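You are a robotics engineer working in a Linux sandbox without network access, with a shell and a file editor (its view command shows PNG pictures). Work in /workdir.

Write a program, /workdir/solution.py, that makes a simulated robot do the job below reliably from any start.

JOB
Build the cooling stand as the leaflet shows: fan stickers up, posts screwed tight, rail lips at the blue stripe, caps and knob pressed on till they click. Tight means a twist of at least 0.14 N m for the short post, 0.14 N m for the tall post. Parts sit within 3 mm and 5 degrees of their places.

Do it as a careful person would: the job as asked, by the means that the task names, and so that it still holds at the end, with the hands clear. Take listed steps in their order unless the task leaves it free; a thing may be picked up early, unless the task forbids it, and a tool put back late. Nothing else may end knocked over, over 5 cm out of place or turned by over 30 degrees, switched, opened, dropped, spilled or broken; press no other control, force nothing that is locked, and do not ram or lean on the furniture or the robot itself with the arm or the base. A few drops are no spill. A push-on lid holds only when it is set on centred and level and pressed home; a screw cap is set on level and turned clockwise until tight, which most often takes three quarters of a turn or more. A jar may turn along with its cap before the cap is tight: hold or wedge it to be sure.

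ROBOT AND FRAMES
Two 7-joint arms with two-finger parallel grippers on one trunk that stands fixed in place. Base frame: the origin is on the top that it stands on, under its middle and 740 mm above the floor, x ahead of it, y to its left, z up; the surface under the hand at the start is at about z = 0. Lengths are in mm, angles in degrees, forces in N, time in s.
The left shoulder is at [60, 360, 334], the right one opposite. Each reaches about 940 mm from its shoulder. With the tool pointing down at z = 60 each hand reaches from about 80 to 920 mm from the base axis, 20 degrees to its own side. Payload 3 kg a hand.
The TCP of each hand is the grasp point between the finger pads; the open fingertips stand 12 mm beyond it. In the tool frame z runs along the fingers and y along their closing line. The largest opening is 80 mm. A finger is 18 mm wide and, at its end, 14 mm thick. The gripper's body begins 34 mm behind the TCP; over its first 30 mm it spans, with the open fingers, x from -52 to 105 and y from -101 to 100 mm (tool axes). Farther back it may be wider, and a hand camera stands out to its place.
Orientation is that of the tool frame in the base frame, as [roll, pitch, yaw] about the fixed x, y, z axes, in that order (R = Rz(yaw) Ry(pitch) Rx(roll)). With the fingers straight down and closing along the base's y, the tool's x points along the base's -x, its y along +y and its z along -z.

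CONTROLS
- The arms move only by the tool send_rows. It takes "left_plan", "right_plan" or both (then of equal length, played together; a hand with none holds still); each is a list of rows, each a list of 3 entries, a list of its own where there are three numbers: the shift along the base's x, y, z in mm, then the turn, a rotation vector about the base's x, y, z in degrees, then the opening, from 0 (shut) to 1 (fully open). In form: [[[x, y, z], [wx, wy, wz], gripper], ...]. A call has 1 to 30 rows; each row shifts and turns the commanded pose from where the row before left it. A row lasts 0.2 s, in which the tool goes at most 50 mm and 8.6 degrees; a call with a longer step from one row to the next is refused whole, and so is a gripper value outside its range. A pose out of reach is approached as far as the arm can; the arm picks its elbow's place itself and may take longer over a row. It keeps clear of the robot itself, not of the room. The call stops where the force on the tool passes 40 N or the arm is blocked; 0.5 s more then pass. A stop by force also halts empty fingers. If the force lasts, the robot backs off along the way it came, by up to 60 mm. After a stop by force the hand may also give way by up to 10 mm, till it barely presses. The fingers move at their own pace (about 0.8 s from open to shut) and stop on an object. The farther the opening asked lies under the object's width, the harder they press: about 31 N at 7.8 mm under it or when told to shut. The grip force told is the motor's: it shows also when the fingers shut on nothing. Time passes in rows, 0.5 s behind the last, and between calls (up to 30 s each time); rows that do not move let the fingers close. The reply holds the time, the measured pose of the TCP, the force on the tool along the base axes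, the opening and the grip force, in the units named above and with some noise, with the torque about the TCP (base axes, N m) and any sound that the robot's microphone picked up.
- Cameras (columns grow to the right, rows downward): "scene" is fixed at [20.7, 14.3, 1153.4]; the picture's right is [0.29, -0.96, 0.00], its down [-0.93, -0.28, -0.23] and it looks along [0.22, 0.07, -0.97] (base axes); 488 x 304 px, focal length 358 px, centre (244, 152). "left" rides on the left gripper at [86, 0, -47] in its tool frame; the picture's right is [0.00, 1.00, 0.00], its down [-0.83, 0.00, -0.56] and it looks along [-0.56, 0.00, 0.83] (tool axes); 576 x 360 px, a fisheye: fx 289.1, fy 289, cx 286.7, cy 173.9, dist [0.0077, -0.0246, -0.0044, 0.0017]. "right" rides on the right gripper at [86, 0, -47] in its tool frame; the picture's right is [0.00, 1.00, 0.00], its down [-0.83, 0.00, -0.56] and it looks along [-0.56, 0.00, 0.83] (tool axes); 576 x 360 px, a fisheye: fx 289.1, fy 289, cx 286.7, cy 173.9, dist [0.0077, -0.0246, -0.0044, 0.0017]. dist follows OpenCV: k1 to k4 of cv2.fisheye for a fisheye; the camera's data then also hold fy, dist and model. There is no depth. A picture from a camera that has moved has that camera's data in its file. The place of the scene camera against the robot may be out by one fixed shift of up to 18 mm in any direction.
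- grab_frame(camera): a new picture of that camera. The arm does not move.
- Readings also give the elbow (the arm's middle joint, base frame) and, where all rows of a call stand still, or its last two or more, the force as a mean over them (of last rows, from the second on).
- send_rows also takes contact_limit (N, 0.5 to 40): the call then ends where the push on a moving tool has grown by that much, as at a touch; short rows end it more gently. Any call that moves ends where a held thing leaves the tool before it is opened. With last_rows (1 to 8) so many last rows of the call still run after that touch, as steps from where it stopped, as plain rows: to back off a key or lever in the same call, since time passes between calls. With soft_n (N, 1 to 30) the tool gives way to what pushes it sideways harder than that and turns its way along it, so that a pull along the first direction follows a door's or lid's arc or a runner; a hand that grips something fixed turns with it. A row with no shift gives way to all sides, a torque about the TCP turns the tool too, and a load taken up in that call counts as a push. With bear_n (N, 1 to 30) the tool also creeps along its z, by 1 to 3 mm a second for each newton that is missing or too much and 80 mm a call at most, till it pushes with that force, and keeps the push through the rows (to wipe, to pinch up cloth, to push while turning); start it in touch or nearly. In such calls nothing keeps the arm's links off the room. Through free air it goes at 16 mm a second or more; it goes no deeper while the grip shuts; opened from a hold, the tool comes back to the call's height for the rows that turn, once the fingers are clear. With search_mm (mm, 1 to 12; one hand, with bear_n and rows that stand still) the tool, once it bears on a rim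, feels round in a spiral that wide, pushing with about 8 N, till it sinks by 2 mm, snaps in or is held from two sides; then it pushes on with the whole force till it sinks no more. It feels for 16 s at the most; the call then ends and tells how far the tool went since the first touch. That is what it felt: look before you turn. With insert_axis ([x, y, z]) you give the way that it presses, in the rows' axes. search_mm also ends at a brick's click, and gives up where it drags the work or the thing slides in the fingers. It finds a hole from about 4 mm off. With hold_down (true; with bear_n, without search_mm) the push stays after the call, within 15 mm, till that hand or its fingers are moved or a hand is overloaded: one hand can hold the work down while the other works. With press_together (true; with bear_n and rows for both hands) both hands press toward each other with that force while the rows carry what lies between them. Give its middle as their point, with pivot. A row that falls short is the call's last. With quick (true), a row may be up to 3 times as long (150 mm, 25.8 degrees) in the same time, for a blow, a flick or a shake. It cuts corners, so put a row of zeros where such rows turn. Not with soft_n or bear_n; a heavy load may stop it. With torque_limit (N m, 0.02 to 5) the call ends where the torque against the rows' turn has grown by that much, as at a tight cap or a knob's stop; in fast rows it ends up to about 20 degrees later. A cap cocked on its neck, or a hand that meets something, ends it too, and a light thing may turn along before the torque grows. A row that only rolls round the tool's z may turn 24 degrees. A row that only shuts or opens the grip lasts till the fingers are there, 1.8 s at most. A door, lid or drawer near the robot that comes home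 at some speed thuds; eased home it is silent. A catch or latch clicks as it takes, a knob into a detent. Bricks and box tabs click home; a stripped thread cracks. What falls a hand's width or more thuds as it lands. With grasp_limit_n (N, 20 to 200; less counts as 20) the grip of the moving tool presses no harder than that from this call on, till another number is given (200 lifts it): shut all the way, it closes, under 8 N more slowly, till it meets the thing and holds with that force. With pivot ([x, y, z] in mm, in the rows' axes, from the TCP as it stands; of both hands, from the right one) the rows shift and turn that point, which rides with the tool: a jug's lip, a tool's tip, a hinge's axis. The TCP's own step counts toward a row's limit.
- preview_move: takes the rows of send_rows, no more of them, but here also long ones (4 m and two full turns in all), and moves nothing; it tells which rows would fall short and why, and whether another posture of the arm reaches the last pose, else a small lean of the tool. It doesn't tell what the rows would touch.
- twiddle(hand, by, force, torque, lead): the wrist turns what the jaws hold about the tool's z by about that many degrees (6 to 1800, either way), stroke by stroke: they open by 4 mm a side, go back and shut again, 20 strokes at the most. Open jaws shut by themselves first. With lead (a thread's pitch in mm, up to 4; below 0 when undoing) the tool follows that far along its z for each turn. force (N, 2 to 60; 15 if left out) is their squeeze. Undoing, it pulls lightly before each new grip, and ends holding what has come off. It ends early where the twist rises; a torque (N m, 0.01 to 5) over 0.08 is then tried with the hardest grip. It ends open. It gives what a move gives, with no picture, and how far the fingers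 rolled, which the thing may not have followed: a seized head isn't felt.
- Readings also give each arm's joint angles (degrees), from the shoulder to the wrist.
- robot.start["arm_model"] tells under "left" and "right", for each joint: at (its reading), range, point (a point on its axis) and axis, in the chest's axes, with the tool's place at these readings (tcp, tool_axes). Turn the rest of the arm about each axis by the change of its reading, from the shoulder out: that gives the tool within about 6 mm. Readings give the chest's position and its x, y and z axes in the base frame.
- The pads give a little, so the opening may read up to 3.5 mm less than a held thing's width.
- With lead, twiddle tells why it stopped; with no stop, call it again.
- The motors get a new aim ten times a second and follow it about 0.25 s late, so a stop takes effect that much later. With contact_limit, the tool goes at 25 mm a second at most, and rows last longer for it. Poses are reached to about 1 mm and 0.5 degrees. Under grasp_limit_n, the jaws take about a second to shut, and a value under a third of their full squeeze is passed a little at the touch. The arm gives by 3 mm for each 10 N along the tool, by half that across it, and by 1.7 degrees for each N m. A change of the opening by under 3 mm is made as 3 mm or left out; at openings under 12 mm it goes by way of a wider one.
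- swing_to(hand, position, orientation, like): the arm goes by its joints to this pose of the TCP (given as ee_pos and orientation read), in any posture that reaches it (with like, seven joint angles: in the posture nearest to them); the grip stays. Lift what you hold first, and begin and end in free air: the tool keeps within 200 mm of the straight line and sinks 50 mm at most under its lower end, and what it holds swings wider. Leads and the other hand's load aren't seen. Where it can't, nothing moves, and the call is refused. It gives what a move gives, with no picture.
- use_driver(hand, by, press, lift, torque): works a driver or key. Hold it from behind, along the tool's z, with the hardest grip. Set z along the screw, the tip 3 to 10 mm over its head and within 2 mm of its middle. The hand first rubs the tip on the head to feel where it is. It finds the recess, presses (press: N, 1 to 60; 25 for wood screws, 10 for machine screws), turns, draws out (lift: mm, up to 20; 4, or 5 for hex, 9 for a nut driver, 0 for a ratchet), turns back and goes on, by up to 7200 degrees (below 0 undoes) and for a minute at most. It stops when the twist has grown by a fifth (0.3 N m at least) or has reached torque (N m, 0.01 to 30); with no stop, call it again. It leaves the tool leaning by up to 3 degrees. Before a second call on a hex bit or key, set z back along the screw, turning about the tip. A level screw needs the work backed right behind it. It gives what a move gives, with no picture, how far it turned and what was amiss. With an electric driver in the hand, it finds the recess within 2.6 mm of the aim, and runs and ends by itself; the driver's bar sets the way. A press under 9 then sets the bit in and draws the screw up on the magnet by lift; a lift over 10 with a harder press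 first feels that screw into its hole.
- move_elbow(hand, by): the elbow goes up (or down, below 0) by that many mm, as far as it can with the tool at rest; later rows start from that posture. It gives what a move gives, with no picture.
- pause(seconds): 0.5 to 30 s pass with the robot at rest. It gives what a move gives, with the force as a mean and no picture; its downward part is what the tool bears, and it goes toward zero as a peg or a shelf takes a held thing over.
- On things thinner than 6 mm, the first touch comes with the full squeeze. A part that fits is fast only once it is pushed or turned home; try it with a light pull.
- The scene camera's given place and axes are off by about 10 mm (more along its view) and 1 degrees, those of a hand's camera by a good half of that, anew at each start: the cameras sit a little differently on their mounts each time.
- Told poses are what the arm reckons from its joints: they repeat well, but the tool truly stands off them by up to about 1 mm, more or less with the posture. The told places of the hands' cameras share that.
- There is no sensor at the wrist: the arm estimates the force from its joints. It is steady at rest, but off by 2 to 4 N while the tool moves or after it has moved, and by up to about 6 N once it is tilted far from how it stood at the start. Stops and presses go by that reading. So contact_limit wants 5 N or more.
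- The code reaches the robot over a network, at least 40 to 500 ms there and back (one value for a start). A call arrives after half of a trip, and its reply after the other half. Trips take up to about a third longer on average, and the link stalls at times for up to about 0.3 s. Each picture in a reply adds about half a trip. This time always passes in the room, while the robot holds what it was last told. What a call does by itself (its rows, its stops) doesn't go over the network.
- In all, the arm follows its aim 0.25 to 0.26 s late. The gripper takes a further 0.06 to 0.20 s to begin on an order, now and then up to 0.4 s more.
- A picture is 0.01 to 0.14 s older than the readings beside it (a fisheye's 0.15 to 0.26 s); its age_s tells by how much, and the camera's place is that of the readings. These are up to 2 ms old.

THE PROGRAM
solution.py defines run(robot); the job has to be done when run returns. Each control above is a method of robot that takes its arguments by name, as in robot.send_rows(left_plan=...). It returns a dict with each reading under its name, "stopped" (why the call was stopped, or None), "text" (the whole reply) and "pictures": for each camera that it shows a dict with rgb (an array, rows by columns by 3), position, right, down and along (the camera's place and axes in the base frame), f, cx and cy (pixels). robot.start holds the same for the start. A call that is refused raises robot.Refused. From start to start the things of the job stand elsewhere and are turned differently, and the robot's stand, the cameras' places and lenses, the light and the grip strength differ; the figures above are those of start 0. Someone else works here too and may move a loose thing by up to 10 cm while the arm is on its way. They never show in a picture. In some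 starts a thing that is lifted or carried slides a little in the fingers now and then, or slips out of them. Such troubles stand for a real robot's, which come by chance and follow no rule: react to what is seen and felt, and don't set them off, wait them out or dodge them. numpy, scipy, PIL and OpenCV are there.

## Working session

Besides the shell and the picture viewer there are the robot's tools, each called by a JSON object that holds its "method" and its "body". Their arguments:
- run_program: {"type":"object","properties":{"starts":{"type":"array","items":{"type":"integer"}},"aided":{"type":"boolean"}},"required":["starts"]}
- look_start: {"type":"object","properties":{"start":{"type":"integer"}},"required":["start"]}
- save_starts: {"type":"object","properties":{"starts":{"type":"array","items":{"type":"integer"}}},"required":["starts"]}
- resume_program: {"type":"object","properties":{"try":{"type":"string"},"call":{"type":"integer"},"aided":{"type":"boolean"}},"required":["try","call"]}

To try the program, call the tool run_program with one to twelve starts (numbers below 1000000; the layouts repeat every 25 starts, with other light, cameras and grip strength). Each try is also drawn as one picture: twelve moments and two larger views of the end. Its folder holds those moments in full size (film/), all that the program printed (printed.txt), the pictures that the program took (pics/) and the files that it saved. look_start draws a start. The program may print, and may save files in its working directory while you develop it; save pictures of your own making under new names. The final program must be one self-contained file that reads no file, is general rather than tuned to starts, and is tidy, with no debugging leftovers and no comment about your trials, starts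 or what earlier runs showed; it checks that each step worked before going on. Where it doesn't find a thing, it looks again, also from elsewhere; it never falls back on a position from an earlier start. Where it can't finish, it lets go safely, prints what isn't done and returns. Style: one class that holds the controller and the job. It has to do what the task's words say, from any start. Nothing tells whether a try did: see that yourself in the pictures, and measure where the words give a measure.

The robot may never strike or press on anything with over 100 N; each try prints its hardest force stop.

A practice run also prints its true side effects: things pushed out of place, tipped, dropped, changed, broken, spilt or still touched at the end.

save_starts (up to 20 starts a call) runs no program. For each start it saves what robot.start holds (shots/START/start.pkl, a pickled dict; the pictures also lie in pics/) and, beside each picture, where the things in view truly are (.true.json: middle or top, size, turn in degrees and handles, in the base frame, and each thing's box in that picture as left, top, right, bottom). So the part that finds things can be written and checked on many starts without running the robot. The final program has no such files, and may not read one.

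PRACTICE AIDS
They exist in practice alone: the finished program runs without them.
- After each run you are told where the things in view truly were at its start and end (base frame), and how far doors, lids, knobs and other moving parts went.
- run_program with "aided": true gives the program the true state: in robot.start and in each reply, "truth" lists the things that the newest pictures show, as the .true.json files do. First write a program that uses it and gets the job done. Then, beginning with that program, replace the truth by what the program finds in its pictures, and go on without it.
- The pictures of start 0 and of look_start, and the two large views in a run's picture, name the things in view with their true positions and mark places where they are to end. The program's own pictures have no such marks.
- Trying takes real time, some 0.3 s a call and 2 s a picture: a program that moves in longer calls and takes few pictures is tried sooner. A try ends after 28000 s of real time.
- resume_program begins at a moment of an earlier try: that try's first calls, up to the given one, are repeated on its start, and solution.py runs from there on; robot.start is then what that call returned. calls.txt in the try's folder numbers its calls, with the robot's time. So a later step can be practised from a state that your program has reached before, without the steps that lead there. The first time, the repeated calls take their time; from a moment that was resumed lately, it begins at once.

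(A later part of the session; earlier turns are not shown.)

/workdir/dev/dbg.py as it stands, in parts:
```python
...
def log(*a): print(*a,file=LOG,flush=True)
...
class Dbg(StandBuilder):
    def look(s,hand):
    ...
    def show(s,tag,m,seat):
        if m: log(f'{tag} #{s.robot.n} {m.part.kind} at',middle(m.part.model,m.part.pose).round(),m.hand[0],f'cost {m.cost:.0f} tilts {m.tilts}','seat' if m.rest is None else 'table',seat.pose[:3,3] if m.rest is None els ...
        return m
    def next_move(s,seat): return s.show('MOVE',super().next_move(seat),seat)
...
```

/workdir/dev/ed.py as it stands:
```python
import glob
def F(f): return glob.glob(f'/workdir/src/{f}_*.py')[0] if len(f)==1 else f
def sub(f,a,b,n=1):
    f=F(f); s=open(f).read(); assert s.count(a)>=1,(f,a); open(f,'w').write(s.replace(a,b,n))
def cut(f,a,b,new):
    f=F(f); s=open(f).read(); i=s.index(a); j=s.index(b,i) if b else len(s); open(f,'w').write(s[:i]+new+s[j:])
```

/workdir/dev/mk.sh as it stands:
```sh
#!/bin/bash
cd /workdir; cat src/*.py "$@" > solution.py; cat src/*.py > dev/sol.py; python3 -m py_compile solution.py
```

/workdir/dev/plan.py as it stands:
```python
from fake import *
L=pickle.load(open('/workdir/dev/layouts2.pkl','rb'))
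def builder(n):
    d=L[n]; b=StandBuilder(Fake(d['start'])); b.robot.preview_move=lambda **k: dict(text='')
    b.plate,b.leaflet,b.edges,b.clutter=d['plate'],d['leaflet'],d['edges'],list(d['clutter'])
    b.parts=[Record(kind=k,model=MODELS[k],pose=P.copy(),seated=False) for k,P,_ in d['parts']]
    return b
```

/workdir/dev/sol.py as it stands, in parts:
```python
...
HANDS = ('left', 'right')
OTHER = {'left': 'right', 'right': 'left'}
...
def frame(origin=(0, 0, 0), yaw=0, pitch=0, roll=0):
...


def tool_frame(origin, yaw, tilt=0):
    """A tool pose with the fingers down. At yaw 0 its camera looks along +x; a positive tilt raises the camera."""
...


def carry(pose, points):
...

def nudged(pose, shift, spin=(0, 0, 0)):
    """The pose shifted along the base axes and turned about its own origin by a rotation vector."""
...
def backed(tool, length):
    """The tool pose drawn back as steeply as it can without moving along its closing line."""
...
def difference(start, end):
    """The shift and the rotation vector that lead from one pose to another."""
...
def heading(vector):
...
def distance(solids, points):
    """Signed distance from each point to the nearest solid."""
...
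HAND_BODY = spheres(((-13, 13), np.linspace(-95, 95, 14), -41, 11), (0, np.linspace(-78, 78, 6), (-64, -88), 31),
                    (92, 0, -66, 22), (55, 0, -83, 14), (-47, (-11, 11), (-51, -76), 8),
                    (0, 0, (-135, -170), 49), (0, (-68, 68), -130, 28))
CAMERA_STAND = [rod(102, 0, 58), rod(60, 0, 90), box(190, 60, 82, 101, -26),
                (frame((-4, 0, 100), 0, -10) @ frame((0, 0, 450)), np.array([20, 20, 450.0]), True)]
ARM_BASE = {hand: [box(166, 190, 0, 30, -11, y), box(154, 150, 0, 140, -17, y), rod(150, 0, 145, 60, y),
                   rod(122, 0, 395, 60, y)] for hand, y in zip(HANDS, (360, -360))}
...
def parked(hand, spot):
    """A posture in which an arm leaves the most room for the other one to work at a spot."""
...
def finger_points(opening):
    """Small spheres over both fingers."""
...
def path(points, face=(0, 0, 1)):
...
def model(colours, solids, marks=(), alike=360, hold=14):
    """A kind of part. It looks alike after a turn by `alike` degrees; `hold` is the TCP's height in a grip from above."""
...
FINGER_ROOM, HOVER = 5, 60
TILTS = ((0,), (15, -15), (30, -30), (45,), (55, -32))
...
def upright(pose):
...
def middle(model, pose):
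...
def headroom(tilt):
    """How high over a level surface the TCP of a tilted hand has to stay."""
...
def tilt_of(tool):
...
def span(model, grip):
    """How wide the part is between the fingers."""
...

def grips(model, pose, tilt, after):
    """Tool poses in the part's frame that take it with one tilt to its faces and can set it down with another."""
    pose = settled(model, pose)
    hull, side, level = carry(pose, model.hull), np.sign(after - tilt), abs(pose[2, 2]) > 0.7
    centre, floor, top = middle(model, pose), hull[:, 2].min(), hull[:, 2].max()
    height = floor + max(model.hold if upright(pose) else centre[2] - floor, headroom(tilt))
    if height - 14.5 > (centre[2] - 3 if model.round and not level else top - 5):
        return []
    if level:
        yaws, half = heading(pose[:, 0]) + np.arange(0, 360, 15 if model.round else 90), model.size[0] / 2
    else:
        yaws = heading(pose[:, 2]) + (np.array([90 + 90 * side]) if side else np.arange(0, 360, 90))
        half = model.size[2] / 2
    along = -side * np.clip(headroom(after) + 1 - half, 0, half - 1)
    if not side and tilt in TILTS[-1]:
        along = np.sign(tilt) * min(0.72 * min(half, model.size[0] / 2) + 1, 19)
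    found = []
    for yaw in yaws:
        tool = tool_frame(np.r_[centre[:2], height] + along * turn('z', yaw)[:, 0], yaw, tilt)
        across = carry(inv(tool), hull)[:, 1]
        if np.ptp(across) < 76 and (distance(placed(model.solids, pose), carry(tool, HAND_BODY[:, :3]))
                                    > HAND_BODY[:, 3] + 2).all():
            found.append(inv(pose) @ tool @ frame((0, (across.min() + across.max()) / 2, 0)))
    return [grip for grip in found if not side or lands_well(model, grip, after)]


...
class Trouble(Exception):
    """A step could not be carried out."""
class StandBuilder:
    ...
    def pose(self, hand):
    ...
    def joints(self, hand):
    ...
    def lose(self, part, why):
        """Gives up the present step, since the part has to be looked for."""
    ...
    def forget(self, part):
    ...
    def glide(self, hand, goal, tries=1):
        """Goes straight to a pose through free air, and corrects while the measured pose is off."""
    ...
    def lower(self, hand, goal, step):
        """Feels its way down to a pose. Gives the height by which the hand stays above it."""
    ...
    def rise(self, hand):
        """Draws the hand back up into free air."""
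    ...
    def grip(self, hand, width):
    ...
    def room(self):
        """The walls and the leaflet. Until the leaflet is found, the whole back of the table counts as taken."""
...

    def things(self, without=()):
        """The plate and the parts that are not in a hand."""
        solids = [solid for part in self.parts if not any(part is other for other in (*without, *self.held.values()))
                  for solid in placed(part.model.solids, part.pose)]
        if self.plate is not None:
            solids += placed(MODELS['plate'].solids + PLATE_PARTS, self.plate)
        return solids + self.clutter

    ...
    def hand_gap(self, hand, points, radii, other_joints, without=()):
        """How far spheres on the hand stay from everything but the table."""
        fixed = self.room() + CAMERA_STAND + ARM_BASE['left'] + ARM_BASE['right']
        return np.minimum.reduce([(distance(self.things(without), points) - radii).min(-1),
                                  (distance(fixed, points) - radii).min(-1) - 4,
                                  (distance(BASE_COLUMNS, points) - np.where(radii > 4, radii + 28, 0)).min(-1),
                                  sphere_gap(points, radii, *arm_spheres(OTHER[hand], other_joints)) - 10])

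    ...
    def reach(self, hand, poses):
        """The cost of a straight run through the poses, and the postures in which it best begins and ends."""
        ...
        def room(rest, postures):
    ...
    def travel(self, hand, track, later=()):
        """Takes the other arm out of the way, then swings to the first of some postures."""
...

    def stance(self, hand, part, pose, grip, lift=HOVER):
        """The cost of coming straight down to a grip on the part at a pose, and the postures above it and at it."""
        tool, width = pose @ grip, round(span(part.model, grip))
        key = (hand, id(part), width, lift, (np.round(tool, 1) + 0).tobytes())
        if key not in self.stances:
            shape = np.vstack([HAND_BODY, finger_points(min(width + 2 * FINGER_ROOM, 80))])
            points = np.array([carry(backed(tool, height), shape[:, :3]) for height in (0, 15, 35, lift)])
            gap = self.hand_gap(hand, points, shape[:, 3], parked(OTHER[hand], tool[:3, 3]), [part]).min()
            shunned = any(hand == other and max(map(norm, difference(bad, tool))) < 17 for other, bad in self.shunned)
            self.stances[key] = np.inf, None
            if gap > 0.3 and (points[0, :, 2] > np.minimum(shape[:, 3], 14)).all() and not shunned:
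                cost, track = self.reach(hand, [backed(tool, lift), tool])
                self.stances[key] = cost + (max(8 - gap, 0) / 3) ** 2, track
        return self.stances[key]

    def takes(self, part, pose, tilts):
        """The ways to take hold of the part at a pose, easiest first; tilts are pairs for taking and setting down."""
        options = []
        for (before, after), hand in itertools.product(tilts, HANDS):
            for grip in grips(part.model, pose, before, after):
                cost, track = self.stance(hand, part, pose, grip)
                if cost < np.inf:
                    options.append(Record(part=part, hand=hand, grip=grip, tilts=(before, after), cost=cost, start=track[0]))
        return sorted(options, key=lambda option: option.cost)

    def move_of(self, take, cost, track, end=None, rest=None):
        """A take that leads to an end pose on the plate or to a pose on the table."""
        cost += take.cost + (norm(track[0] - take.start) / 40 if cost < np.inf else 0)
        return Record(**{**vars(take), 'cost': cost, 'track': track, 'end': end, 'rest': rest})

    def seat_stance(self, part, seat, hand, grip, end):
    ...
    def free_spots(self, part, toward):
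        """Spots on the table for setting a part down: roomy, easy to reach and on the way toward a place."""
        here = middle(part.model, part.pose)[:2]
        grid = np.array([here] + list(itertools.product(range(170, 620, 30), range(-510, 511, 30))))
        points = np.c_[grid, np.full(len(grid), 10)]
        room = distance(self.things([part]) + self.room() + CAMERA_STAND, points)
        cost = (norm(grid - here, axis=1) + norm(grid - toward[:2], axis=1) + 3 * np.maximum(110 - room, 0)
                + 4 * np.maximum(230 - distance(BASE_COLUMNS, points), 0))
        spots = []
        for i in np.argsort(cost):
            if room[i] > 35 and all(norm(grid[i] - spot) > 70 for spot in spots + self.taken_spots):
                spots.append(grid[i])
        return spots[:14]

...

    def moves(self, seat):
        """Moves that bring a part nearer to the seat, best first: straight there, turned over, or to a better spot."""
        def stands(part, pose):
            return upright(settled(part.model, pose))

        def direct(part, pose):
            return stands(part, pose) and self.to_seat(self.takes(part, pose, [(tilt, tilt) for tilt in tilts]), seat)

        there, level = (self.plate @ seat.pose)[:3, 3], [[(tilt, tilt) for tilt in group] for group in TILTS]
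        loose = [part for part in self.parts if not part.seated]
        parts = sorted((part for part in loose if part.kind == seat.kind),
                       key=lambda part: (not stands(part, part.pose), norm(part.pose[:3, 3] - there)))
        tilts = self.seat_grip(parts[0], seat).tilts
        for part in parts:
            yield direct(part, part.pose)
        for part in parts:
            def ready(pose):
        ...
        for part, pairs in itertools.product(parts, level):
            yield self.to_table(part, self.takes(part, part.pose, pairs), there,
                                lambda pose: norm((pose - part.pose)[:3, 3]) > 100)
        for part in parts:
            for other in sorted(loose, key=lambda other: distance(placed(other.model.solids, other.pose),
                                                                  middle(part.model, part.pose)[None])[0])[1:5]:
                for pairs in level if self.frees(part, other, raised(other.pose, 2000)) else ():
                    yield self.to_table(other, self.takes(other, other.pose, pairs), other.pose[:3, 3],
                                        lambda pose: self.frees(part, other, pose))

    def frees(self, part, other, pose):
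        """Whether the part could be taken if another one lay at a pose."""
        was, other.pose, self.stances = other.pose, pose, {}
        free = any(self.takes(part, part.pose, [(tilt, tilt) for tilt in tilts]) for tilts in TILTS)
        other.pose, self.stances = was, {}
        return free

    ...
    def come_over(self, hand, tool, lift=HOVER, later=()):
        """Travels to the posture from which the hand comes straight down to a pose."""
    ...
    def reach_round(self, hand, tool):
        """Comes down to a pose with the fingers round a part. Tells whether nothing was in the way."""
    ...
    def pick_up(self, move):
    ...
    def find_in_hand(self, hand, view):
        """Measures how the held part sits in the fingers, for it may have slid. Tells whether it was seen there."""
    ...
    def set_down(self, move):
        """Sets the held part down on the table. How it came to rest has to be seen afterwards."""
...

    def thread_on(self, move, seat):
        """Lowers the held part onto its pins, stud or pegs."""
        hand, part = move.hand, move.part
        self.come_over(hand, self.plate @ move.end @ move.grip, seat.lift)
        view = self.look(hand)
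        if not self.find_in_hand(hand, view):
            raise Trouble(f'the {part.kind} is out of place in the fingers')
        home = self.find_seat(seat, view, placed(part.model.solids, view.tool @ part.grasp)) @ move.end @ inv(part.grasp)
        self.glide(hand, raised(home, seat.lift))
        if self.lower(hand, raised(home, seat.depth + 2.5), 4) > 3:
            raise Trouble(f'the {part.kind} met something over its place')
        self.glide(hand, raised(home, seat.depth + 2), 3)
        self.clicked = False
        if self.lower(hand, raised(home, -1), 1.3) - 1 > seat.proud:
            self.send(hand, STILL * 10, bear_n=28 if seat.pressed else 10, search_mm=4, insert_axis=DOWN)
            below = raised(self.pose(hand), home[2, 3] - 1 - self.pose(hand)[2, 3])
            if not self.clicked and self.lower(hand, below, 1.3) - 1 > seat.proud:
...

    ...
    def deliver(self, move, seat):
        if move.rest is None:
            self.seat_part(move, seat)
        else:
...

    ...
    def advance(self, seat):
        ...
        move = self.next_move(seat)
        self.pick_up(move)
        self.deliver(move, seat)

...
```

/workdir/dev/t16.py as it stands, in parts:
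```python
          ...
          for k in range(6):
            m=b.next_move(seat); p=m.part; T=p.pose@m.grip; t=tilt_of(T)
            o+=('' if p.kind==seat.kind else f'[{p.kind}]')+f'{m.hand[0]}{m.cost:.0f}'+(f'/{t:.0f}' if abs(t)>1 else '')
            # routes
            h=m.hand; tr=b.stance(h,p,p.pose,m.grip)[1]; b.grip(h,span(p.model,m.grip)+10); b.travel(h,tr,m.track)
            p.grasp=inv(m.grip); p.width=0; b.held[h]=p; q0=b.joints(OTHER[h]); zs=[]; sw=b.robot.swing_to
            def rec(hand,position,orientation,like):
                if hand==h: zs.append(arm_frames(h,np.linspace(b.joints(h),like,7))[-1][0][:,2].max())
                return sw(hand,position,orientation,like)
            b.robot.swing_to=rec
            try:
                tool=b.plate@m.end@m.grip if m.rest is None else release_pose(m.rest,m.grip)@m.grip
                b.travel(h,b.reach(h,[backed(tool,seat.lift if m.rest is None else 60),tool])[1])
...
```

```bash
cd /workdir && cat > /tmp/e.py <<'E'
import sys; sys.path.insert(0,'/workdir/dev')
from ed import *
cut('f','    def stance(self','    def takes(self','''    def room_for(self, hand, tool, opening, without, lift=HOVER):
        """The cost of coming straight down to a tool pose, and the postures above it and at it."""
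        key = (hand, opening, tuple(map(id, without)), lift, (np.round(tool, 1) + 0).tobytes())
        if key not in self.stances:
            shape = np.vstack([HAND_BODY, finger_points(opening)])
            points = np.array([carry(backed(tool, height), shape[:, :3]) for height in (0, 15, 35, lift)])
            gap = self.hand_gap(hand, points, shape[:, 3], parked(OTHER[hand], tool[:3, 3]), without).min()
            shunned = any(hand == other and max(map(norm, difference(bad, tool))) < 17 for other, bad in self.shunned)
            self.stances[key] = np.inf, None
            if gap > 0.3 and (points[0, :, 2] > np.minimum(shape[:, 3], 14)).all() and not shunned:
                cost, track = self.reach(hand, [backed(tool, lift), tool])
                self.stances[key] = cost + (max(8 - gap, 0) / 3) ** 2, track
        return self.stances[key]

    def stance(self, hand, part, pose, grip, lift=HOVER):
        """The same for a grip on the part at a pose."""
        return self.room_for(hand, pose @ grip, min(round(span(part.model, grip)) + 2 * FINGER_ROOM, 80), [part], lift)

''')
sub('f','''    def move_of(self, take, cost, track, end=None, rest=None):
        """A take that leads to an end pose on the plate or to a pose on the table."""
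        cost += take.cost + (norm(track[0] - take.start) / 40 if cost < np.inf else 0)
        return Record(**{**vars(take), 'cost': cost, 'track': track, 'end': end, 'rest': rest})
''','''    def move_of(self, take, cost, track, end=None, rest=None, push=None):
        """A take that leads to an end pose on the plate or to a pose on the table, maybe by way of a push."""
        cost += take.cost + (norm(track[0] - take.start) / 40 if cost < np.inf else 0)
        return Record(**{**vars(take), 'cost': cost, 'track': track, 'end': end, 'rest': rest, 'push': push})
''')
sub('f','''    def moves(self, seat):
''','''    def pushes(self, part, length):
        """Straight and free ways over the table that bring the part to where it is easy to take."""
        around, centre = self.things([part]) + self.fixtures(), middle(part.model, part.pose)
        for yaw in facings(part.model, part.pose):
            way = frame((*centre[:2], 0), yaw)
            back, shift = carry(inv(way) @ part.pose, part.model.hull)[:, 0].min(), length * way[:3, 0]
            if (distance(around, swept(part.model, part.pose, shift)[1:]).min() > 3
                    and self.takes(part, nudged(part.pose, shift), pairs_of(TILTS[0] + TILTS[1] + TILTS[2]))):
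                yield way @ frame((back - 6, 0, 0)), shift

    def to_room(self, part, rail=None):
        """The easiest move that pushes the part to a better spot, with the shut fingertips or with a rail, or None."""
        takes = [Record(part=None, hand=hand, grip=None, cost=0, start=self.joints(hand)) for hand in HANDS]
        if rail:
            takes = self.takes(rail, rail.pose, pairs_of(TILTS[0] + TILTS[1] + TILTS[2]))
        without = [rail] if rail else []
        around = self.things([part, rail]) + self.fixtures()
        for length in (90, 130, 50) if takes else ():
            best = Record(cost=30)
            for (behind, shift), take in itertools.product(self.pushes(part, length), takes):
                for tool in behind @ pushers(take.grip):
                    if rail and distance(around, swept(rail.model, tool @ inv(take.grip), shift)).min() < 4:
                        continue
                    cost, track = self.room_for(take.hand, tool, 24 * bool(rail), without)
                    for share in (0.5, 1) if cost < best.cost else ():
                        later = self.room_for(take.hand, nudged(tool, share * shift), 24 * bool(rail), without + [part])
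                        cost = max(cost, later[0])
                    move = self.move_of(take, cost, track, rest=rail and rail.pose,
                                        push=Record(part=part, tool=tool, shift=shift))
                    best = min(best, move, key=lambda option: option.cost)
            if best.cost < 30:
                return best
        return None

    def moves(self, seat):
''')
sub('f','''self.takes(part, pose, [(tilt, tilt) for tilt in tilts]), seat)''','''self.takes(part, pose, pairs_of(tilts)), seat)''')
sub('f','''[[(tilt, tilt) for tilt in group] for group in TILTS]''','''list(map(pairs_of, TILTS))''')
sub('f','''any(self.takes(part, part.pose, [(tilt, tilt) for tilt in tilts]) for tilts in TILTS)''','''any(self.takes(part, part.pose, pairs_of(tilts)) for tilts in TILTS)''')
sub('f','''                                        lambda pose: self.frees(part, other, pose))
''','''                                        lambda pose: self.frees(part, other, pose))
        rails = [other for other in loose if 'rail' in other.kind and upright(other.pose)]
        for part, rail in itertools.product(parts, [None] + rails):
            yield part is not rail and self.to_room(part, rail)
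        for rail in rails:
            yield not self.takes(rail, rail.pose, pairs_of(TILTS[0])) and self.to_room(rail)
''')
sub('f','''self.things([part]) + self.room() + CAMERA_STAND, points)''','''self.things([part]) + self.fixtures(), points)''')
sub('d','''    def things(self, without=()):''','''    def fixtures(self):
        return self.room() + CAMERA_STAND + ARM_BASE['left'] + ARM_BASE['right']

    def things(self, without=()):''')
sub('d','''        fixed = self.room() + CAMERA_STAND + ARM_BASE['left'] + ARM_BASE['right']
''','')
sub('d','(distance(fixed, points) - radii)','(distance(self.fixtures(), points) - radii)')
sub('b','''def grips(model, pose, tilt, after):''','''def pairs_of(tilts):
    """Tilts for taking a part and for setting it down the same way up."""
    return [(tilt, tilt) for tilt in tilts]


def facings(model, pose):
    """The headings along which a part at rest can be taken or pushed."""
    level = abs(pose[2, 2]) > 0.7
    return heading(pose[:, 0 if level else 2]) + np.arange(0, 360, 15 if model.round and level else 90)


def swept(model, pose, shift):
    """Points on a part's edges, at steps along a straight way."""
    return carry(pose, model.edges[::3, 0]) + np.linspace(0, shift, 13)[:, None]


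def pushers(grip):
    """Tool poses that push along x at the origin: with the lower end of a rail in a grip, or else with the fingertips."""
    if grip is not None:
        return np.array([frame((-12, 0, 0), side) @ frame((-10, 0, 2.5), 0, -10) @ frame((145, 0, 0), end) @ grip
                         for side in (-90, 90) for end in (0, 180)])
    return np.array([tool_frame((-9 - abs(tilt) / 7, 0, headroom(tilt) + 1), yaw, tilt)
                     for yaw in (0, 180) for tilt in TILTS[0] + TILTS[1] + TILTS[2]])


def grips(model, pose, tilt, after):''')
sub('b','''    if level:
        yaws, half = heading(pose[:, 0]) + np.arange(0, 360, 15 if model.round else 90), model.size[0] / 2
    else:
        yaws = heading(pose[:, 2]) + (np.array([90 + 90 * side]) if side else np.arange(0, 360, 90))
        half = model.size[2] / 2
''','''    yaws, half = facings(model, pose), model.size[0 if level else 2] / 2
    if side and not level:
        yaws = [yaws[1 + side]]
''')
sub('g','''    def thread_on(self, move, seat):''','''    def push(self, move):
        """Slides a part over the table with the shut fingertips or with the held rail."""
        hand, push, rail = move.hand, move.push, move.part
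        tool = push.tool
        self.grip(hand, 0)
        self.come_over(hand, tool)
        self.shunned.append((hand, tool))
        if rail:
            if not self.find_in_hand(hand, self.look(hand)):
                raise Trouble(f'the {rail.kind} is out of place in the fingers')
            tool = tool @ inv(move.grip) @ inv(rail.grasp)
        if not self.reach_round(hand, tool):
            self.lose(push.part, 'could not be reached behind')
        self.lower(hand, nudged(tool, push.shift), 4)
        push.part.pose = nudged(push.part.pose, (self.pose(hand) - tool)[:3, 3] - 6 * push.shift / norm(push.shift))
        self.glide(hand, nudged(self.pose(hand), -push.shift / 12))
        self.rise(hand)
        if rail:
            self.set_down(move)
        self.forget(push.part)

    def thread_on(self, move, seat):''')
sub('h','''        if move.rest is None:
            self.seat_part''','''        if move.push:
            self.push(move)
        elif move.rest is None:
            self.seat_part''')
sub('h','''        self.pick_up(move)
''','''        if move.part:
            self.pick_up(move)
''')
sub('dev/dbg.py','''        if m: log(''','''        if m and m.push: log(f'{tag} #{s.robot.n} PUSH {m.push.part.kind} at',middle(m.push.part.model,m.push.part.pose).round(),'by',m.push.shift.round(),m.hand[0],f'cost {m.cost:.0f} tilt {tilt_of(m.push.tool):.0f} with',m.part and m.part.kind)
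        elif m: log(''')
sub('dev/t16.py','''            m=b.next_move(seat); p=m.part; T''','''            m=b.next_move(seat)
            if m.push:
                h=m.hand; o+=f"<push {m.push.part.kind} {m.push.shift[:2].round()} {m.part and m.part.kind} {h[0]}{m.cost:.0f}/{tilt_of(m.push.tool):.0f} {time.time()-t0:.0f}s>"; r=m.part
                if r: b.grip(h,34); b.travel(h,b.stance(h,r,r.pose,m.grip)[1],m.track); r.grasp=inv(m.grip); r.width=0; b.held[h]=r
                else: b.grip(h,0)
                try:
                    b.come_over(h,m.push.tool); b.glide(h,backed(nudged(m.push.tool,m.push.shift),60)); m.push.part.pose=nudged(m.push.part.pose,m.push.shift)
                    if r: b.come_over(h,r.pose@m.grip)
                finally: b.held[h]=None
                continue
            p=m.part; T''')
E
python3 /tmp/e.py && bash dev/mk.sh dev/dbg.py && cd dev && export OMP_NUM_THREADS=1 OPENBLAS_NUM_THREADS=1 && (timeout 560 python3 t16.py 2 8 10 15 24 3 > /tmp/a.txt 2>&1 & timeout 560 python3 t16.py 7 11 19 20 23 > /tmp/b.txt 2>&1; wait); sort -n /tmp/a.txt /tmp/b.txt
```

```text
2 25s f:l26 f:l24 f:l24 g:l19 g:l17 g:l11 c:r9^208 c:r7 c:r9 c:r8 c:r8 c:l11 k:r4 s:r1>l9/-32>r11/-15 s:r6/50>r2 t:l4/-32>r6^230 t:r8/-32>l3^154 l:l17^323 p:<push plain rail [ -7. -90.] None r4/-30 24s>r2^207
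3 74s f:r8 f:r8 f:l16 g:r3 g:r4 g:l9 c:l13 c:l9 c:l11/-30>l7 c:l6/-30>l7 c:l9/-30>l7 c:<push cap [78. 45.] lipped rail r11/20 53s>r37 k:l4 s:l5/50>r10^165 s:l1>r8/-32>l2 t:r5/-32>r7 t:r15>l4/-32>l1 l:l4^158 p:r2
7 74s f:l20 f:l27 f:l2/55>l19 g:r4 g:l11 g:l8 c:r7 c:r12 c:r14 c:l10 c:r4/-15>l10 c:<push cap [ 0. 90.] lipped rail l8/5 52s>l3/-15>l7 k:l4 s:r6/-32>r6 s:l1>l5/50>l2 t:l6/-32>r5 t:l4>l5/-32>l1 l:l12^252 p:r2
8 26s f:r7 f:r13 f:r1/-30>r10 g:r6 g:r11 g:l13 c:l7 c:l7 c:l8 c:l7 c:l8 c:r9/55>l7 k:l7/15 s:l3 s:l9>r12/-32>r7/15 t:r10>r5/-32>l1 t:r5/-32>r33^205 l:!!the lipped rail cannot be taken [421. 318.] p:r7
10 24s f:r7 f:l16 f:r4/-30>r7 g:r4 g:r4 g:l9 c:l12 c:l12 c:l8 c:l9 c:l9 c:l4/-30>l7 k:r9 s:l14 s:l2 t:l7>l11/-32>r9^163 t:r9/-32>l2 l:l5 p:!!the plain rail cannot be taken [ 401. -267.]
11 71s f:r10 f:l16/-15^197>l7 f:r2/-30>l14 g:l3 g:l5 g:l8 c:l9 c:r13 c:r19 c:r22 c:r15 c:!!the cap cannot be taken [ 151. -301.] k:l8 s:l4 s:r5/-32>l11 t:r9>r5/-32>r12^171 t:r7/-32>r8 l:l2 p:r4
15 28s f:r17 f:l7 f:r4/-30>r9 g:l5 g:l7 g:r6 c:l7 c:l7 c:l8 c:r16 c:r18 c:l7/-15>l6 k:l5 s:l1>r6/-32>l3 s:r7/-32>l1 t:r8/-32>l8^154 t:r8/-32>l2 l:l4 p:<push plain rail [-90.   4.] None l3/-30 28s>l4^254
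19 75s f:r8 f:l19 f:l24 g:r4 g:r5 g:l9 c:l15 c:r8 c:l11 c:l11 c:l12 c:<push cap [-45.  78.] lipped rail l3/20 61s>r23 k:r5 s:r6/15 s:l5/-32>l1 t:r11/-32^188>r11^164 t:l3/-32>l2 l:l4^158 p:r3
20 71s f:r9 f:r9 f:r2/55>r7 g:r6 g:r5 g:r8 c:l7 c:l7 c:l7 c:l8 c:r15/-15>l6 c:<push cap [25. 43.] lipped rail r10/20 53s>l14/-30>l7 k:l4 s:l2 s:l3>l11/-32>l2 t:l4>r8/-32>l5^152 t:r9>r8/-32>r9^154 l:l5 p:r6^176
23 90s f:r7 f:r2/-30>r8 f:l14/-15>r10 g:r7 g:l15^160 g:l16 c:r7 c:l10 c:r9 c:l23 c:l19^254 c:<push cap [-45. -78.] lipped rail l3/20 70s>r17!!the right arm finds no clear way [  36. -104.] k:r8 s:r2 s:l4/-32>r7/-15 t:l9/-32>l1 t:l8/-32>r10 l:l7/-15>l13 p:r2^184
24 72s f:r8 f:l22 f:[guard]r2>r10/-32>r7 g:r3 g:l13 g:l8 c:r9 c:r9 c:r13 c:l11 c:l11 c:!!the cap cannot be taken [ 161. -322.] k:l5 s:r7/-32>r6 s:l4/-32>l2 t:l2>l9/-32>r4 t:l3/-32>l1 l:l12^255 p:!!the plain rail cannot be taken [ 475. -213.]
```

```bash
cd /workdir/dev && cat > t42.py <<'E'
from top import *
def upto(n,kind,k=0):
    b=builder(n)
    for seat in b.seats:
        if seat.kind==kind and kind!='cap': break
        c=[p for p in b.parts if p.kind==seat.kind and not p.seated]
        if kind=='cap' and seat.kind=='cap':
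            c.sort(key=lambda p:-min(norm(p.pose[:2,3]-(60,-360)),norm(p.pose[:2,3])+25))
            if len(c)==1: break
        c[0].pose=b.plate@seat.pose; c[0].seated=True
    return b,[p for p in b.parts if p.kind==kind and not p.seated][0]
if __name__=='__main__':
  for n,kind in ((8,'lipped rail'),(10,'plain rail'),(24,'plain rail')):
    b,p=upto(n,kind); print(n,kind,'leaflet',b.leaflet[:2,3],'rail in leaflet frame',(inv(b.leaflet)@p.pose)[:2,3])
    around=b.things([p])+b.fixtures()
    for length in (90,130,50):
      for yaw in facings(p.model,p.pose):
        way=frame((*p.pose[:2,3],0),yaw); shift=length*way[:3,0]; back=carry(inv(way) @ p.pose, p.model.hull)[:, 0].min()
        free=distance(around,swept(p.model,p.pose,shift)[1:]).min(); tk=b.takes(p,nudged(p.pose,shift),pairs_of((0,15,-15,30,-30)))
        o=''
        if free>3 and tk:
            for T in way@frame((back-6,0,0))@pushers(None):
                sh=np.vstack([HAND_BODY,finger_points(0)]); g=b.hand_gap('left',carry(T,sh[:,:3])[None],sh[:,3],parked('right',T[:3,3]))[0]
                o+=f' {tilt_of(T):.0f}:{g:.0f}/'+'/'.join(f'{b.room_for(h,T,0,[])[0]:.0f}' for h in HANDS)
        print('  ',length,round(yaw),f'free {free:.0f}',len(tk),o)
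E
python3 t42.py
```

```text
8 lipped rail leaflet [504. 106.] rail in leaflet frame [-224.57  -37.41]
   90 90 free 20 9  -0:-14/inf/inf 15:-17/inf/inf -15:-9/inf/inf 30:-21/inf/inf -30:-9/inf/inf -0:-14/inf/inf 15:-9/inf/inf -15:-17/inf/inf 30:-10/inf/inf -30:-21/inf/inf
   90 180 free -4 0 
   90 270 free 20 0 
   90 360 free -34 0 
   130 90 free 20 8  -0:-14/inf/inf 15:-17/inf/inf -15:-9/inf/inf 30:-21/inf/inf -30:-9/inf/inf -0:-14/inf/inf 15:-9/inf/inf -15:-17/inf/inf 30:-10/inf/inf -30:-21/inf/inf
   130 180 free -4 15 
   130 270 free 15 0 
   130 360 free -35 0 
   50 90 free 20 5  -0:-14/inf/inf 15:-17/inf/inf -15:-9/inf/inf 30:-21/inf/inf -30:-9/inf/inf -0:-14/inf/inf 15:-9/inf/inf -15:-17/inf/inf 30:-10/inf/inf -30:-21/inf/inf
   50 180 free -4 0 
   50 270 free 20 0 
   50 360 free -15 0 
10 plain rail leaflet [456. -68.] rail in leaflet frame [200.54 -48.17]
   90 91 free 4 0 
   90 181 free 37 16  -0:-46/inf/inf 15:-24/inf/inf -15:-44/inf/inf 30:-2/inf/inf -30:-39/inf/inf -0:-7/inf/inf 15:-24/inf/inf -15:-0/inf/inf 30:-40/inf/inf -30:-2/inf/inf
   90 271 free 29 11  -0:-26/inf/inf 15:-28/inf/inf -15:-26/inf/inf 30:-31/inf/inf -30:-28/inf/inf -0:-26/inf/inf 15:-26/inf/inf -15:-28/inf/inf 30:-29/inf/inf -30:-31/inf/inf
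   90 361 free -35 0 
   130 91 free 4 0 
   130 181 free 40 15  -0:-46/inf/inf 15:-24/inf/inf -15:-44/inf/inf 30:-2/inf/inf -30:-39/inf/inf -0:-7/inf/inf 15:-24/inf/inf -15:-0/inf/inf 30:-40/inf/inf -30:-2/inf/inf
   130 271 free 29 11  -0:-26/inf/inf 15:-28/inf/inf -15:-26/inf/inf 30:-31/inf/inf -30:-28/inf/inf -0:-26/inf/inf 15:-26/inf/inf -15:-28/inf/inf 30:-29/inf/inf -30:-31/inf/inf
   130 361 free -35 0 
   50 91 free 17 0 
   50 181 free 33 16  -0:-46/inf/inf 15:-24/inf/inf -15:-44/inf/inf 30:-2/inf/inf -30:-39/inf/inf -0:-7/inf/inf 15:-24/inf/inf -15:-0/inf/inf 30:-40/inf/inf -30:-2/inf/inf
   50 271 free 29 3  -0:-26/inf/inf 15:-28/inf/inf -15:-26/inf/inf 30:-31/inf/inf -30:-28/inf/inf -0:-26/inf/inf 15:-26/inf/inf -15:-28/inf/inf 30:-29/inf/inf -30:-31/inf/inf
   50 361 free -11 0 
24 plain rail leaflet [518.  16.] rail in leaflet frame [230.19 -34.65]
   90 90 free 17 0 
   90 180 free 24 16  -0:-14/inf/inf 15:-14/inf/inf -15:-15/inf/inf 30:-5/inf/inf -30:-39/inf/inf -0:-10/inf/inf 15:-11/inf/inf -15:-5/inf/inf 30:-40/inf/inf -30:-5/inf/inf
   90 270 free 17 13  -0:-40/inf/inf 15:-42/inf/inf -15:-41/inf/inf 30:-46/inf/inf -30:-44/inf/inf -0:-40/inf/inf 15:-41/inf/inf -15:-42/inf/inf 30:-44/inf/inf -30:-45/inf/inf
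   90 360 free -35 0 
   130 90 free 17 0 
   130 180 free 28 16  -0:-14/inf/inf 15:-14/inf/inf -15:-15/inf/inf 30:-5/inf/inf -30:-39/inf/inf -0:-10/inf/inf 15:-11/inf/inf -15:-5/inf/inf 30:-40/inf/inf -30:-5/inf/inf
   130 270 free 17 11  -0:-40/inf/inf 15:-42/inf/inf -15:-41/inf/inf 30:-46/inf/inf -30:-44/inf/inf -0:-40/inf/inf 15:-41/inf/inf -15:-42/inf/inf 30:-44/inf/inf -30:-45/inf/inf
   130 360 free -35 0 
   50 90 free 17 0 
   50 180 free 21 6  -0:-14/inf/inf 15:-14/inf/inf -15:-15/inf/inf 30:-5/inf/inf -30:-39/inf/inf -0:-10/inf/inf 15:-11/inf/inf -15:-5/inf/inf 30:-40/inf/inf -30:-5/inf/inf
   50 270 free 17 13  -0:-40/inf/inf 15:-42/inf/inf -15:-41/inf/inf 30:-46/inf/inf -30:-44/inf/inf -0:-40/inf/inf 15:-41/inf/inf -15:-42/inf/inf 30:-44/inf/inf -30:-45/inf/inf
   50 360 free -21 0 
```

```bash
cd /workdir/dev && cat > t43.py <<'E'
from t42 import *
for n in (11,24,20,3):
    b,p=upto(n,'cap'); rail=[r for r in b.parts if r.kind=='lipped rail'][0]; print(n,p.pose[:2,3])
    takes=b.takes(rail,rail.pose,pairs_of((0,15,-15,30,-30,45))); print([(t.hand[0],t.tilts[0],round(t.cost)) for t in takes])
    around=b.things([p,rail])+b.fixtures()
    for length in (90,130):
      for behind,shift in b.pushes(p,length):
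        o=''
        for slope in (10,20,30):
          best=(-99,np.inf)
          for t in takes:
            for side in (-90,90):
              for end in (0,180):
                R=behind@frame((-12, 0, 0), side) @ frame((-10, 0, 2.5), 0, -slope) @ frame((145, 0, 0), end); T=R@t.grip
                g=distance(around,swept(rail.model,R,shift)).min()
                c=max(b.room_for(t.hand,nudged(T,s*shift),24,[rail,p])[0] for s in (0,1)) if g>2 else np.inf
                if (c,-g)<(best[1],-best[0]): best=(g,c,t.hand[0],round(tilt_of(T)))
          o+=f' | {slope}: gap {best[0]:.0f} cost {best[1]:.0f} {best[2:]}'
        e=b.takes(p,nudged(p.pose,shift),pairs_of((0,15,-15,30,-30)))[0]
        print('  ',length,round(heading(shift)),o,e.hand[0],e.tilts,round(e.cost))
E
python3 t43.py
```

```text
11 [ 150.81 -300.86]
[('r', 0, 0), ('r', -15, 0), ('l', 30, 0), ('r', 15, 0), ('l', 15, 0), ('l', 0, 0), ('r', 30, 1), ('r', 30, 1), ('l', 0, 1), ('l', -15, 1), ('l', 15, 1), ('l', 30, 1), ('r', 0, 1), ('r', 15, 1), ('l', -15, 1), ('r', -15, 1)]
   90 60  | 10: gap -9 cost inf ('r', -10) | 20: gap -5 cost inf ('r', -20) | 30: gap -6 cost inf ('r', -30) l (0, 0) 6
   90 75  | 10: gap -10 cost inf ('r', 10) | 20: gap -1 cost inf ('r', -20) | 30: gap -2 cost inf ('r', -30) l (15, 15) 0
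   90 90  | 10: gap -7 cost inf ('r', 10) | 20: gap -0 cost inf ('r', 20) | 30: gap 4 cost 2 ('l', 15) l (-15, -15) 0
   90 105  | 10: gap -7 cost inf ('r', -10) | 20: gap 1 cost inf ('r', 20) | 30: gap 11 cost 2 ('l', 15) l (-15, -15) 0
   90 120  | 10: gap -7 cost inf ('r', -10) | 20: gap 2 cost inf ('r', 20) | 30: gap 13 cost 2 ('l', 15) l (-30, -30) 1
   90 -45  | 10: gap -7 cost inf ('r', -10) | 20: gap -0 cost inf ('r', 20) | 30: gap 9 cost 2 ('l', 15) l (-15, -15) 2
   90 -30  | 10: gap -7 cost inf ('r', -10) | 20: gap -3 cost inf ('r', -20) | 30: gap 5 cost inf ('r', -30) l (-15, -15) 1
   130 75  | 10: gap -10 cost inf ('r', 10) | 20: gap -3 cost inf ('r', 20) | 30: gap -2 cost inf ('r', -30) l (0, 0) 0
   130 90  | 10: gap -7 cost inf ('r', -10) | 20: gap -1 cost inf ('r', -20) | 30: gap 4 cost 2 ('l', 15) l (0, 0) 0
   130 105  | 10: gap -7 cost inf ('r', -10) | 20: gap 1 cost inf ('r', 20) | 30: gap 11 cost 2 ('l', 15) l (-15, -15) 0
   130 120  | 10: gap -7 cost inf ('r', -10) | 20: gap 2 cost inf ('r', -20) | 30: gap 13 cost 1 ('l', 15) l (-15, -15) 0
   130 135  | 10: gap -6 cost inf ('r', 10) | 20: gap 1 cost inf ('r', 20) | 30: gap 11 cost 4 ('l', 0) l (-30, -30) 2
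   130 -60  | 10: gap -7 cost inf ('r', -10) | 20: gap -1 cost inf ('r', -20) | 30: gap 12 cost 3 ('l', 15) l (30, 30) 2
   130 -45  | 10: gap -7 cost inf ('r', -10) | 20: gap 0 cost inf ('r', 20) | 30: gap 10 cost 2 ('l', 15) l (-30, -30) 1
   130 -30  | 10: gap -7 cost inf ('r', -10) | 20: gap -2 cost inf ('r', 20) | 30: gap 5 cost 13 ('r', 15) l (0, 0) 2
   130 -15  | 10: gap -5 cost inf ('r', 10) | 20: gap -3 cost inf ('r', 20) | 30: gap -1 cost inf ('r', 30) l (0, 0) 2
24 [ 161.45 -322.5 ]
[('l', 30, 0), ('l', -15, 0), ('l', 15, 0), ('l', 0, 1), ('l', 0, 1), ('l', 15, 1), ('l', 30, 1), ('l', -15, 2), ('r', 30, 8)]
   90 0  | 10: gap -10 cost inf ('l', 20) | 20: gap -5 cost inf ('l', 50) | 30: gap -6 cost inf ('l', 60) l (-15, -15) 0
   90 15  | 10: gap -3 cost inf ('l', 40) | 20: gap -3 cost inf ('l', 10) | 30: gap -3 cost inf ('l', 0) l (-15, -15) 0
   90 30  | 10: gap -4 cost inf ('l', 20) | 20: gap -4 cost inf ('l', 10) | 30: gap -4 cost inf ('l', 0) l (-15, -15) 0
   90 45  | 10: gap -4 cost inf ('l', 20) | 20: gap -5 cost inf ('l', 10) | 30: gap -6 cost inf ('l', 0) l (-30, -30) 0
   90 60  | 10: gap -2 cost inf ('l', 20) | 20: gap -4 cost inf ('l', 10) | 30: gap -6 cost inf ('l', 0) l (0, 0) 1
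   90 120  | 10: gap -12 cost inf ('l', 20) | 20: gap -8 cost inf ('l', 10) | 30: gap -3 cost inf ('l', 0) l (-30, -30) 4
   90 -60  | 10: gap -1 cost inf ('l', 20) | 20: gap 1 cost inf ('l', 10) | 30: gap 3 cost 2 ('l', 15) r (-15, -15) 6
   90 -45  | 10: gap -9 cost inf ('l', 40) | 20: gap -3 cost inf ('l', 50) | 30: gap 4 cost 1 ('l', 15) l (30, 30) 2
   90 -30  | 10: gap -10 cost inf ('l', 20) | 20: gap -2 cost inf ('l', 10) | 30: gap -0 cost inf ('l', 60) l (-30, -30) 0
   90 -15  | 10: gap -10 cost inf ('l', 20) | 20: gap -4 cost inf ('l', 50) | 30: gap -5 cost inf ('l', 60) l (30, 30) 0
   130 0  | 10: gap -9 cost inf ('l', 20) | 20: gap -5 cost inf ('l', 50) | 30: gap -6 cost inf ('l', 60) l (15, 15) 2
   130 15  | 10: gap -3 cost inf ('l', 40) | 20: gap -3 cost inf ('l', 10) | 30: gap -3 cost inf ('l', 0) l (-15, -15) 0
   130 30  | 10: gap -4 cost inf ('l', 20) | 20: gap -4 cost inf ('l', 10) | 30: gap -4 cost inf ('l', 0) l (0, 0) 0
   130 45  | 10: gap -4 cost inf ('l', 20) | 20: gap -5 cost inf ('l', 10) | 30: gap -6 cost inf ('l', 0) l (0, 0) 0
   130 60  | 10: gap -2 cost inf ('l', 20) | 20: gap -5 cost inf ('l', 50) | 30: gap -6 cost inf ('l', 0) l (0, 0) 0
   130 120  | 10: gap -11 cost inf ('l', 20) | 20: gap -7 cost inf ('l', 10) | 30: gap -2 cost inf ('l', 60) l (-15, -15) 0
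   130 135  | 10: gap -12 cost inf ('l', 20) | 20: gap -4 cost inf ('l', 10) | 30: gap 1 cost inf ('l', 60) l (-30, -30) 4
   130 -75  | 10: gap 2 cost inf ('l', 20) | 20: gap 3 cost 2 ('l', 10) | 30: gap 4 cost 3 ('l', 0) r (-15, -15) 6
   130 -60  | 10: gap -2 cost inf ('l', 20) | 20: gap 1 cost inf ('l', 10) | 30: gap 3 cost 3 ('l', 15) l (30, 30) 3
   130 -45  | 10: gap -9 cost inf ('l', 40) | 20: gap -3 cost inf ('l', 50) | 30: gap 4 cost 1 ('l', 15) l (-30, -30) 1
   130 -30  | 10: gap -11 cost inf ('l', 20) | 20: gap -2 cost inf ('l', 10) | 30: gap -0 cost inf ('l', 60) l (15, 15) 1
20 [ 172.03 -362.52]
[('r', -15, 0), ('r', 0, 0), ('l', 30, 0), ('l', 30, 1), ('l', 15, 1), ('r', 15, 1), ('r', 30, 1), ('r', 0, 1), ('l', 15, 1), ('l', -15, 1), ('l', 0, 1), ('l', 0, 1), ('l', -15, 2)]
   90 0  | 10: gap 1 cost inf ('r', -25) | 20: gap 1 cost inf ('r', 5) | 30: gap 1 cost inf ('r', 15) l (-30, -30) 5
   90 45  | 10: gap -9 cost inf ('r', -5) | 20: gap -8 cost inf ('r', -35) | 30: gap -3 cost inf ('r', 15) l (-15, -15) 6
   90 60  | 10: gap -10 cost inf ('r', -25) | 20: gap -3 cost inf ('r', -35) | 30: gap 5 cost inf ('r', 15) l (-15, -15) 0
   90 75  | 10: gap -9 cost inf ('r', -5) | 20: gap 1 cost inf ('r', -35) | 30: gap 11 cost inf ('r', 15) l (-30, -30) 0
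   90 90  | 10: gap -7 cost inf ('r', -25) | 20: gap 5 cost 1 ('l', 10) | 30: gap 17 cost 2 ('l', 0) l (-30, -30) 0
   90 -90  | 10: gap -7 cost inf ('r', -25) | 20: gap 5 cost inf ('r', 5) | 30: gap 17 cost 15 ('r', 15) r (-15, -15) 12
   90 -75  | 10: gap -7 cost inf ('r', -5) | 20: gap 7 cost 2 ('l', 10) | 30: gap 16 cost inf ('r', -45) r (-15, -15) 6
   90 -60  | 10: gap -6 cost inf ('r', -5) | 20: gap 7 cost 0 ('l', 10) | 30: gap 8 cost inf ('r', 15) r (30, 30) 5
   90 -45  | 10: gap -7 cost inf ('r', -25) | 20: gap 3 cost 1 ('l', 5) | 30: gap 1 cost inf ('r', 15) l (30, 30) 1
   90 -30  | 10: gap -9 cost inf ('r', -25) | 20: gap -1 cost inf ('r', 5) | 30: gap -2 cost inf ('r', 15) l (30, 30) 1
   90 -15  | 10: gap -2 cost inf ('r', -5) | 20: gap -1 cost inf ('r', 5) | 30: gap -1 cost inf ('r', 15) l (-30, -30) 0
   130 0  | 10: gap 1 cost inf ('r', -25) | 20: gap 1 cost inf ('r', 5) | 30: gap 0 cost inf ('r', 15) l (15, 15) 0
   130 45  | 10: gap -11 cost inf ('r', -5) | 20: gap -7 cost inf ('r', -35) | 30: gap -4 cost inf ('r', -45) l (15, 15) 0
   130 60  | 10: gap -10 cost inf ('r', -5) | 20: gap -3 cost inf ('r', -35) | 30: gap 5 cost 13 ('r', 15) l (15, 15) 0
   130 75  | 10: gap -10 cost inf ('r', -25) | 20: gap 1 cost inf ('r', -35) | 30: gap 11 cost 18 ('r', 15) l (0, 0) 0
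   130 90  | 10: gap -7 cost inf ('r', -25) | 20: gap 5 cost 1 ('l', 10) | 30: gap 17 cost 2 ('l', 0) l (-15, -15) 0
   130 105  | 10: gap -6 cost inf ('r', -5) | 20: gap 6 cost 0 ('l', 10) | 30: gap 16 cost 2 ('l', 0) l (-30, -30) 0
   130 -105  | 10: gap 3 cost 3 ('r', 20) | 20: gap 8 cost 10 ('r', 20) | 30: gap 16 cost 16 ('r', 0) r (-15, -15) 7
   130 -90  | 10: gap -7 cost inf ('r', -25) | 20: gap 5 cost inf ('r', 5) | 30: gap 17 cost inf ('r', -45) r (30, 30) 6
   130 -75  | 10: gap -7 cost inf ('r', -5) | 20: gap 7 cost inf ('r', -35) | 30: gap 16 cost 17 ('r', 15) r (30, 30) 4
   130 -60  | 10: gap -7 cost inf ('r', -25) | 20: gap 8 cost 1 ('l', 10) | 30: gap 8 cost 13 ('r', 15) r (30, 30) 3
   130 -45  | 10: gap -7 cost inf ('r', -5) | 20: gap 3 cost 1 ('l', 5) | 30: gap 1 cost inf ('r', 15) r (30, 30) 2
   130 -30  | 10: gap -8 cost inf ('r', -5) | 20: gap -1 cost inf ('r', 5) | 30: gap -2 cost inf ('r', 15) l (30, 30) 1
   130 -15  | 10: gap -2 cost inf ('r', -5) | 20: gap -1 cost inf ('r', 5) | 30: gap -1 cost inf ('r', 15) r (30, 30) 3
3 [ 55.34 -59.88]
[('r', -15, 0), ('l', 30, 0), ('l', 30, 0), ('l', 15, 1), ('l', 15, 1), ('l', -15, 1), ('l', 0, 1), ('l', 0, 1), ('r', 30, 1), ('l', -15, 1), ('r', 15, 1)]
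   90 0  | 10: gap -28 cost inf ('r', -5) | 20: gap -28 cost inf ('r', 5) | 30: gap -3 cost inf ('r', 15) l (-30, -30) 0
   90 15  | 10: gap -28 cost inf ('r', -5) | 20: gap -27 cost inf ('r', -35) | 30: gap -1 cost inf ('r', 15) l (30, 30) 0
   90 30  | 10: gap 16 cost 1 ('l', -10) | 20: gap 14 cost 1 ('l', 20) | 30: gap 12 cost 1 ('l', 15) l (30, 30) 0
   90 45  | 10: gap 4 cost 3 ('l', 10) | 20: gap 16 cost 1 ('l', 5) | 30: gap 13 cost 1 ('l', 0) r (-15, -15) 2
   90 -165  | 10: gap -29 cost inf ('r', -5) | 20: gap -28 cost inf ('r', -35) | 30: gap -11 cost inf ('r', -45) l (-30, -30) 4
   90 -150  | 10: gap -7 cost inf ('r', -25) | 20: gap -7 cost inf ('r', -35) | 30: gap -1 cost inf ('r', -45) l (30, 30) 3
   90 -135  | 10: gap 18 cost inf ('r', -5) | 20: gap 16 cost 4 ('l', 35) | 30: gap 13 cost 2 ('l', 30) l (30, 30) 3
   90 -120  | 10: gap 3 cost inf ('r', -5) | 20: gap 12 cost inf ('r', -35) | 30: gap 10 cost inf ('r', -45) l (15, 15) 2
   90 -105  | 10: gap -2 cost inf ('r', -5) | 20: gap 4 cost 0 ('l', 10) | 30: gap 2 cost 1 ('l', 0) l (15, 15) 2
   90 -90  | 10: gap -3 cost inf ('r', -25) | 20: gap -3 cost inf ('r', 5) | 30: gap -5 cost inf ('r', 15) l (15, 15) 1
   90 -75  | 10: gap -7 cost inf ('r', -5) | 20: gap -8 cost inf ('r', 5) | 30: gap -9 cost inf ('r', 15) l (30, 30) 0
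   90 -60  | 10: gap -7 cost inf ('r', -5) | 20: gap -7 cost inf ('r', 5) | 30: gap -7 cost inf ('r', -45) l (15, 15) 0
   90 -45  | 10: gap -5 cost inf ('r', -25) | 20: gap -5 cost inf ('r', 5) | 30: gap -5 cost inf ('r', 15) l (-15, -15) 0
   90 -30  | 10: gap -9 cost inf ('r', -5) | 20: gap -9 cost inf ('r', 5) | 30: gap -8 cost inf ('r', -45) l (15, 15) 0
   90 -15  | 10: gap -18 cost inf ('r', -5) | 20: gap -18 cost inf ('r', -35) | 30: gap -13 cost inf ('r', -45) l (30, 30) 0
   130 0  | 10: gap -28 cost inf ('r', -5) | 20: gap -28 cost inf ('r', 5) | 30: gap -3 cost inf ('r', 15) l (0, 0) 0
   130 15  | 10: gap -28 cost inf ('r', -5) | 20: gap -27 cost inf ('r', -35) | 30: gap -1 cost inf ('r', 15) l (15, 15) 1
   130 30  | 10: gap -0 cost inf ('r', -25) | 20: gap 14 cost 2 ('l', -20) | 30: gap 12 cost 1 ('l', 15) r (15, 15) 1
   130 45  | 10: gap -2 cost inf ('r', -25) | 20: gap 15 cost 1 ('l', 5) | 30: gap 14 cost 1 ('l', 0) r (30, 30) 0
   130 60  | 10: gap -4 cost inf ('r', -25) | 20: gap 12 cost 0 ('l', 10) | 30: gap 10 cost 1 ('l', 0) r (-30, -30) 0
   130 75  | 10: gap -4 cost inf ('r', -25) | 20: gap 3 cost 1 ('l', 10) | 30: gap 1 cost inf ('r', 15) r (-30, -30) 0
   130 180  | 10: gap -29 cost inf ('r', -5) | 20: gap -28 cost inf ('r', -35) | 30: gap -8 cost inf ('r', -45) r (-30, -30) 7
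   130 -165  | 10: gap -29 cost inf ('r', -5) | 20: gap -28 cost inf ('r', -35) | 30: gap -11 cost inf ('r', 15) l (-30, -30) 3
   130 -150  | 10: gap -29 cost inf ('r', -5) | 20: gap -28 cost inf ('r', -35) | 30: gap -25 cost inf ('r', -45) l (30, 30) 3
   130 -135  | 10: gap 16 cost inf ('r', -5) | 20: gap 16 cost inf ('r', -35) | 30: gap 14 cost inf ('r', -45) l (30, 30) 3
   130 -120  | 10: gap 3 cost inf ('r', -5) | 20: gap 12 cost inf ('r', -35) | 30: gap 10 cost inf ('r', -45) l (30, 30) 2
   130 -105  | 10: gap -2 cost inf ('r', -5) | 20: gap 4 cost inf ('r', 5) | 30: gap 2 cost inf ('r', 15) l (-15, -15) 2
   130 -90  | 10: gap -3 cost inf ('r', -25) | 20: gap -3 cost inf ('r', 5) | 30: gap -5 cost inf ('r', 15) l (-30, -30) 1
   130 -75  | 10: gap -7 cost inf ('r', -5) | 20: gap -8 cost inf ('r', 5) | 30: gap -9 cost inf ('r', 15) l (-15, -15) 0
   130 -60  | 10: gap -7 cost inf ('r', -5) | 20: gap -7 cost inf ('r', 5) | 30: gap -7 cost inf ('r', -45) l (15, 15) 0
   130 -45  | 10: gap -5 cost inf ('r', -25) | 20: gap -5 cost inf ('r', 5) | 30: gap -5 cost inf ('r', -45) l (-15, -15) 0
   130 -30  | 10: gap -9 cost inf ('r', -5) | 20: gap -9 cost inf ('r', 5) | 30: gap -9 cost inf ('r', 15) l (15, 15) 0
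   130 -15  | 10: gap -18 cost inf ('r', -5) | 20: gap -18 cost inf ('r', -35) | 30: gap -13 cost inf ('r', 15) l (15, 15) 0
```

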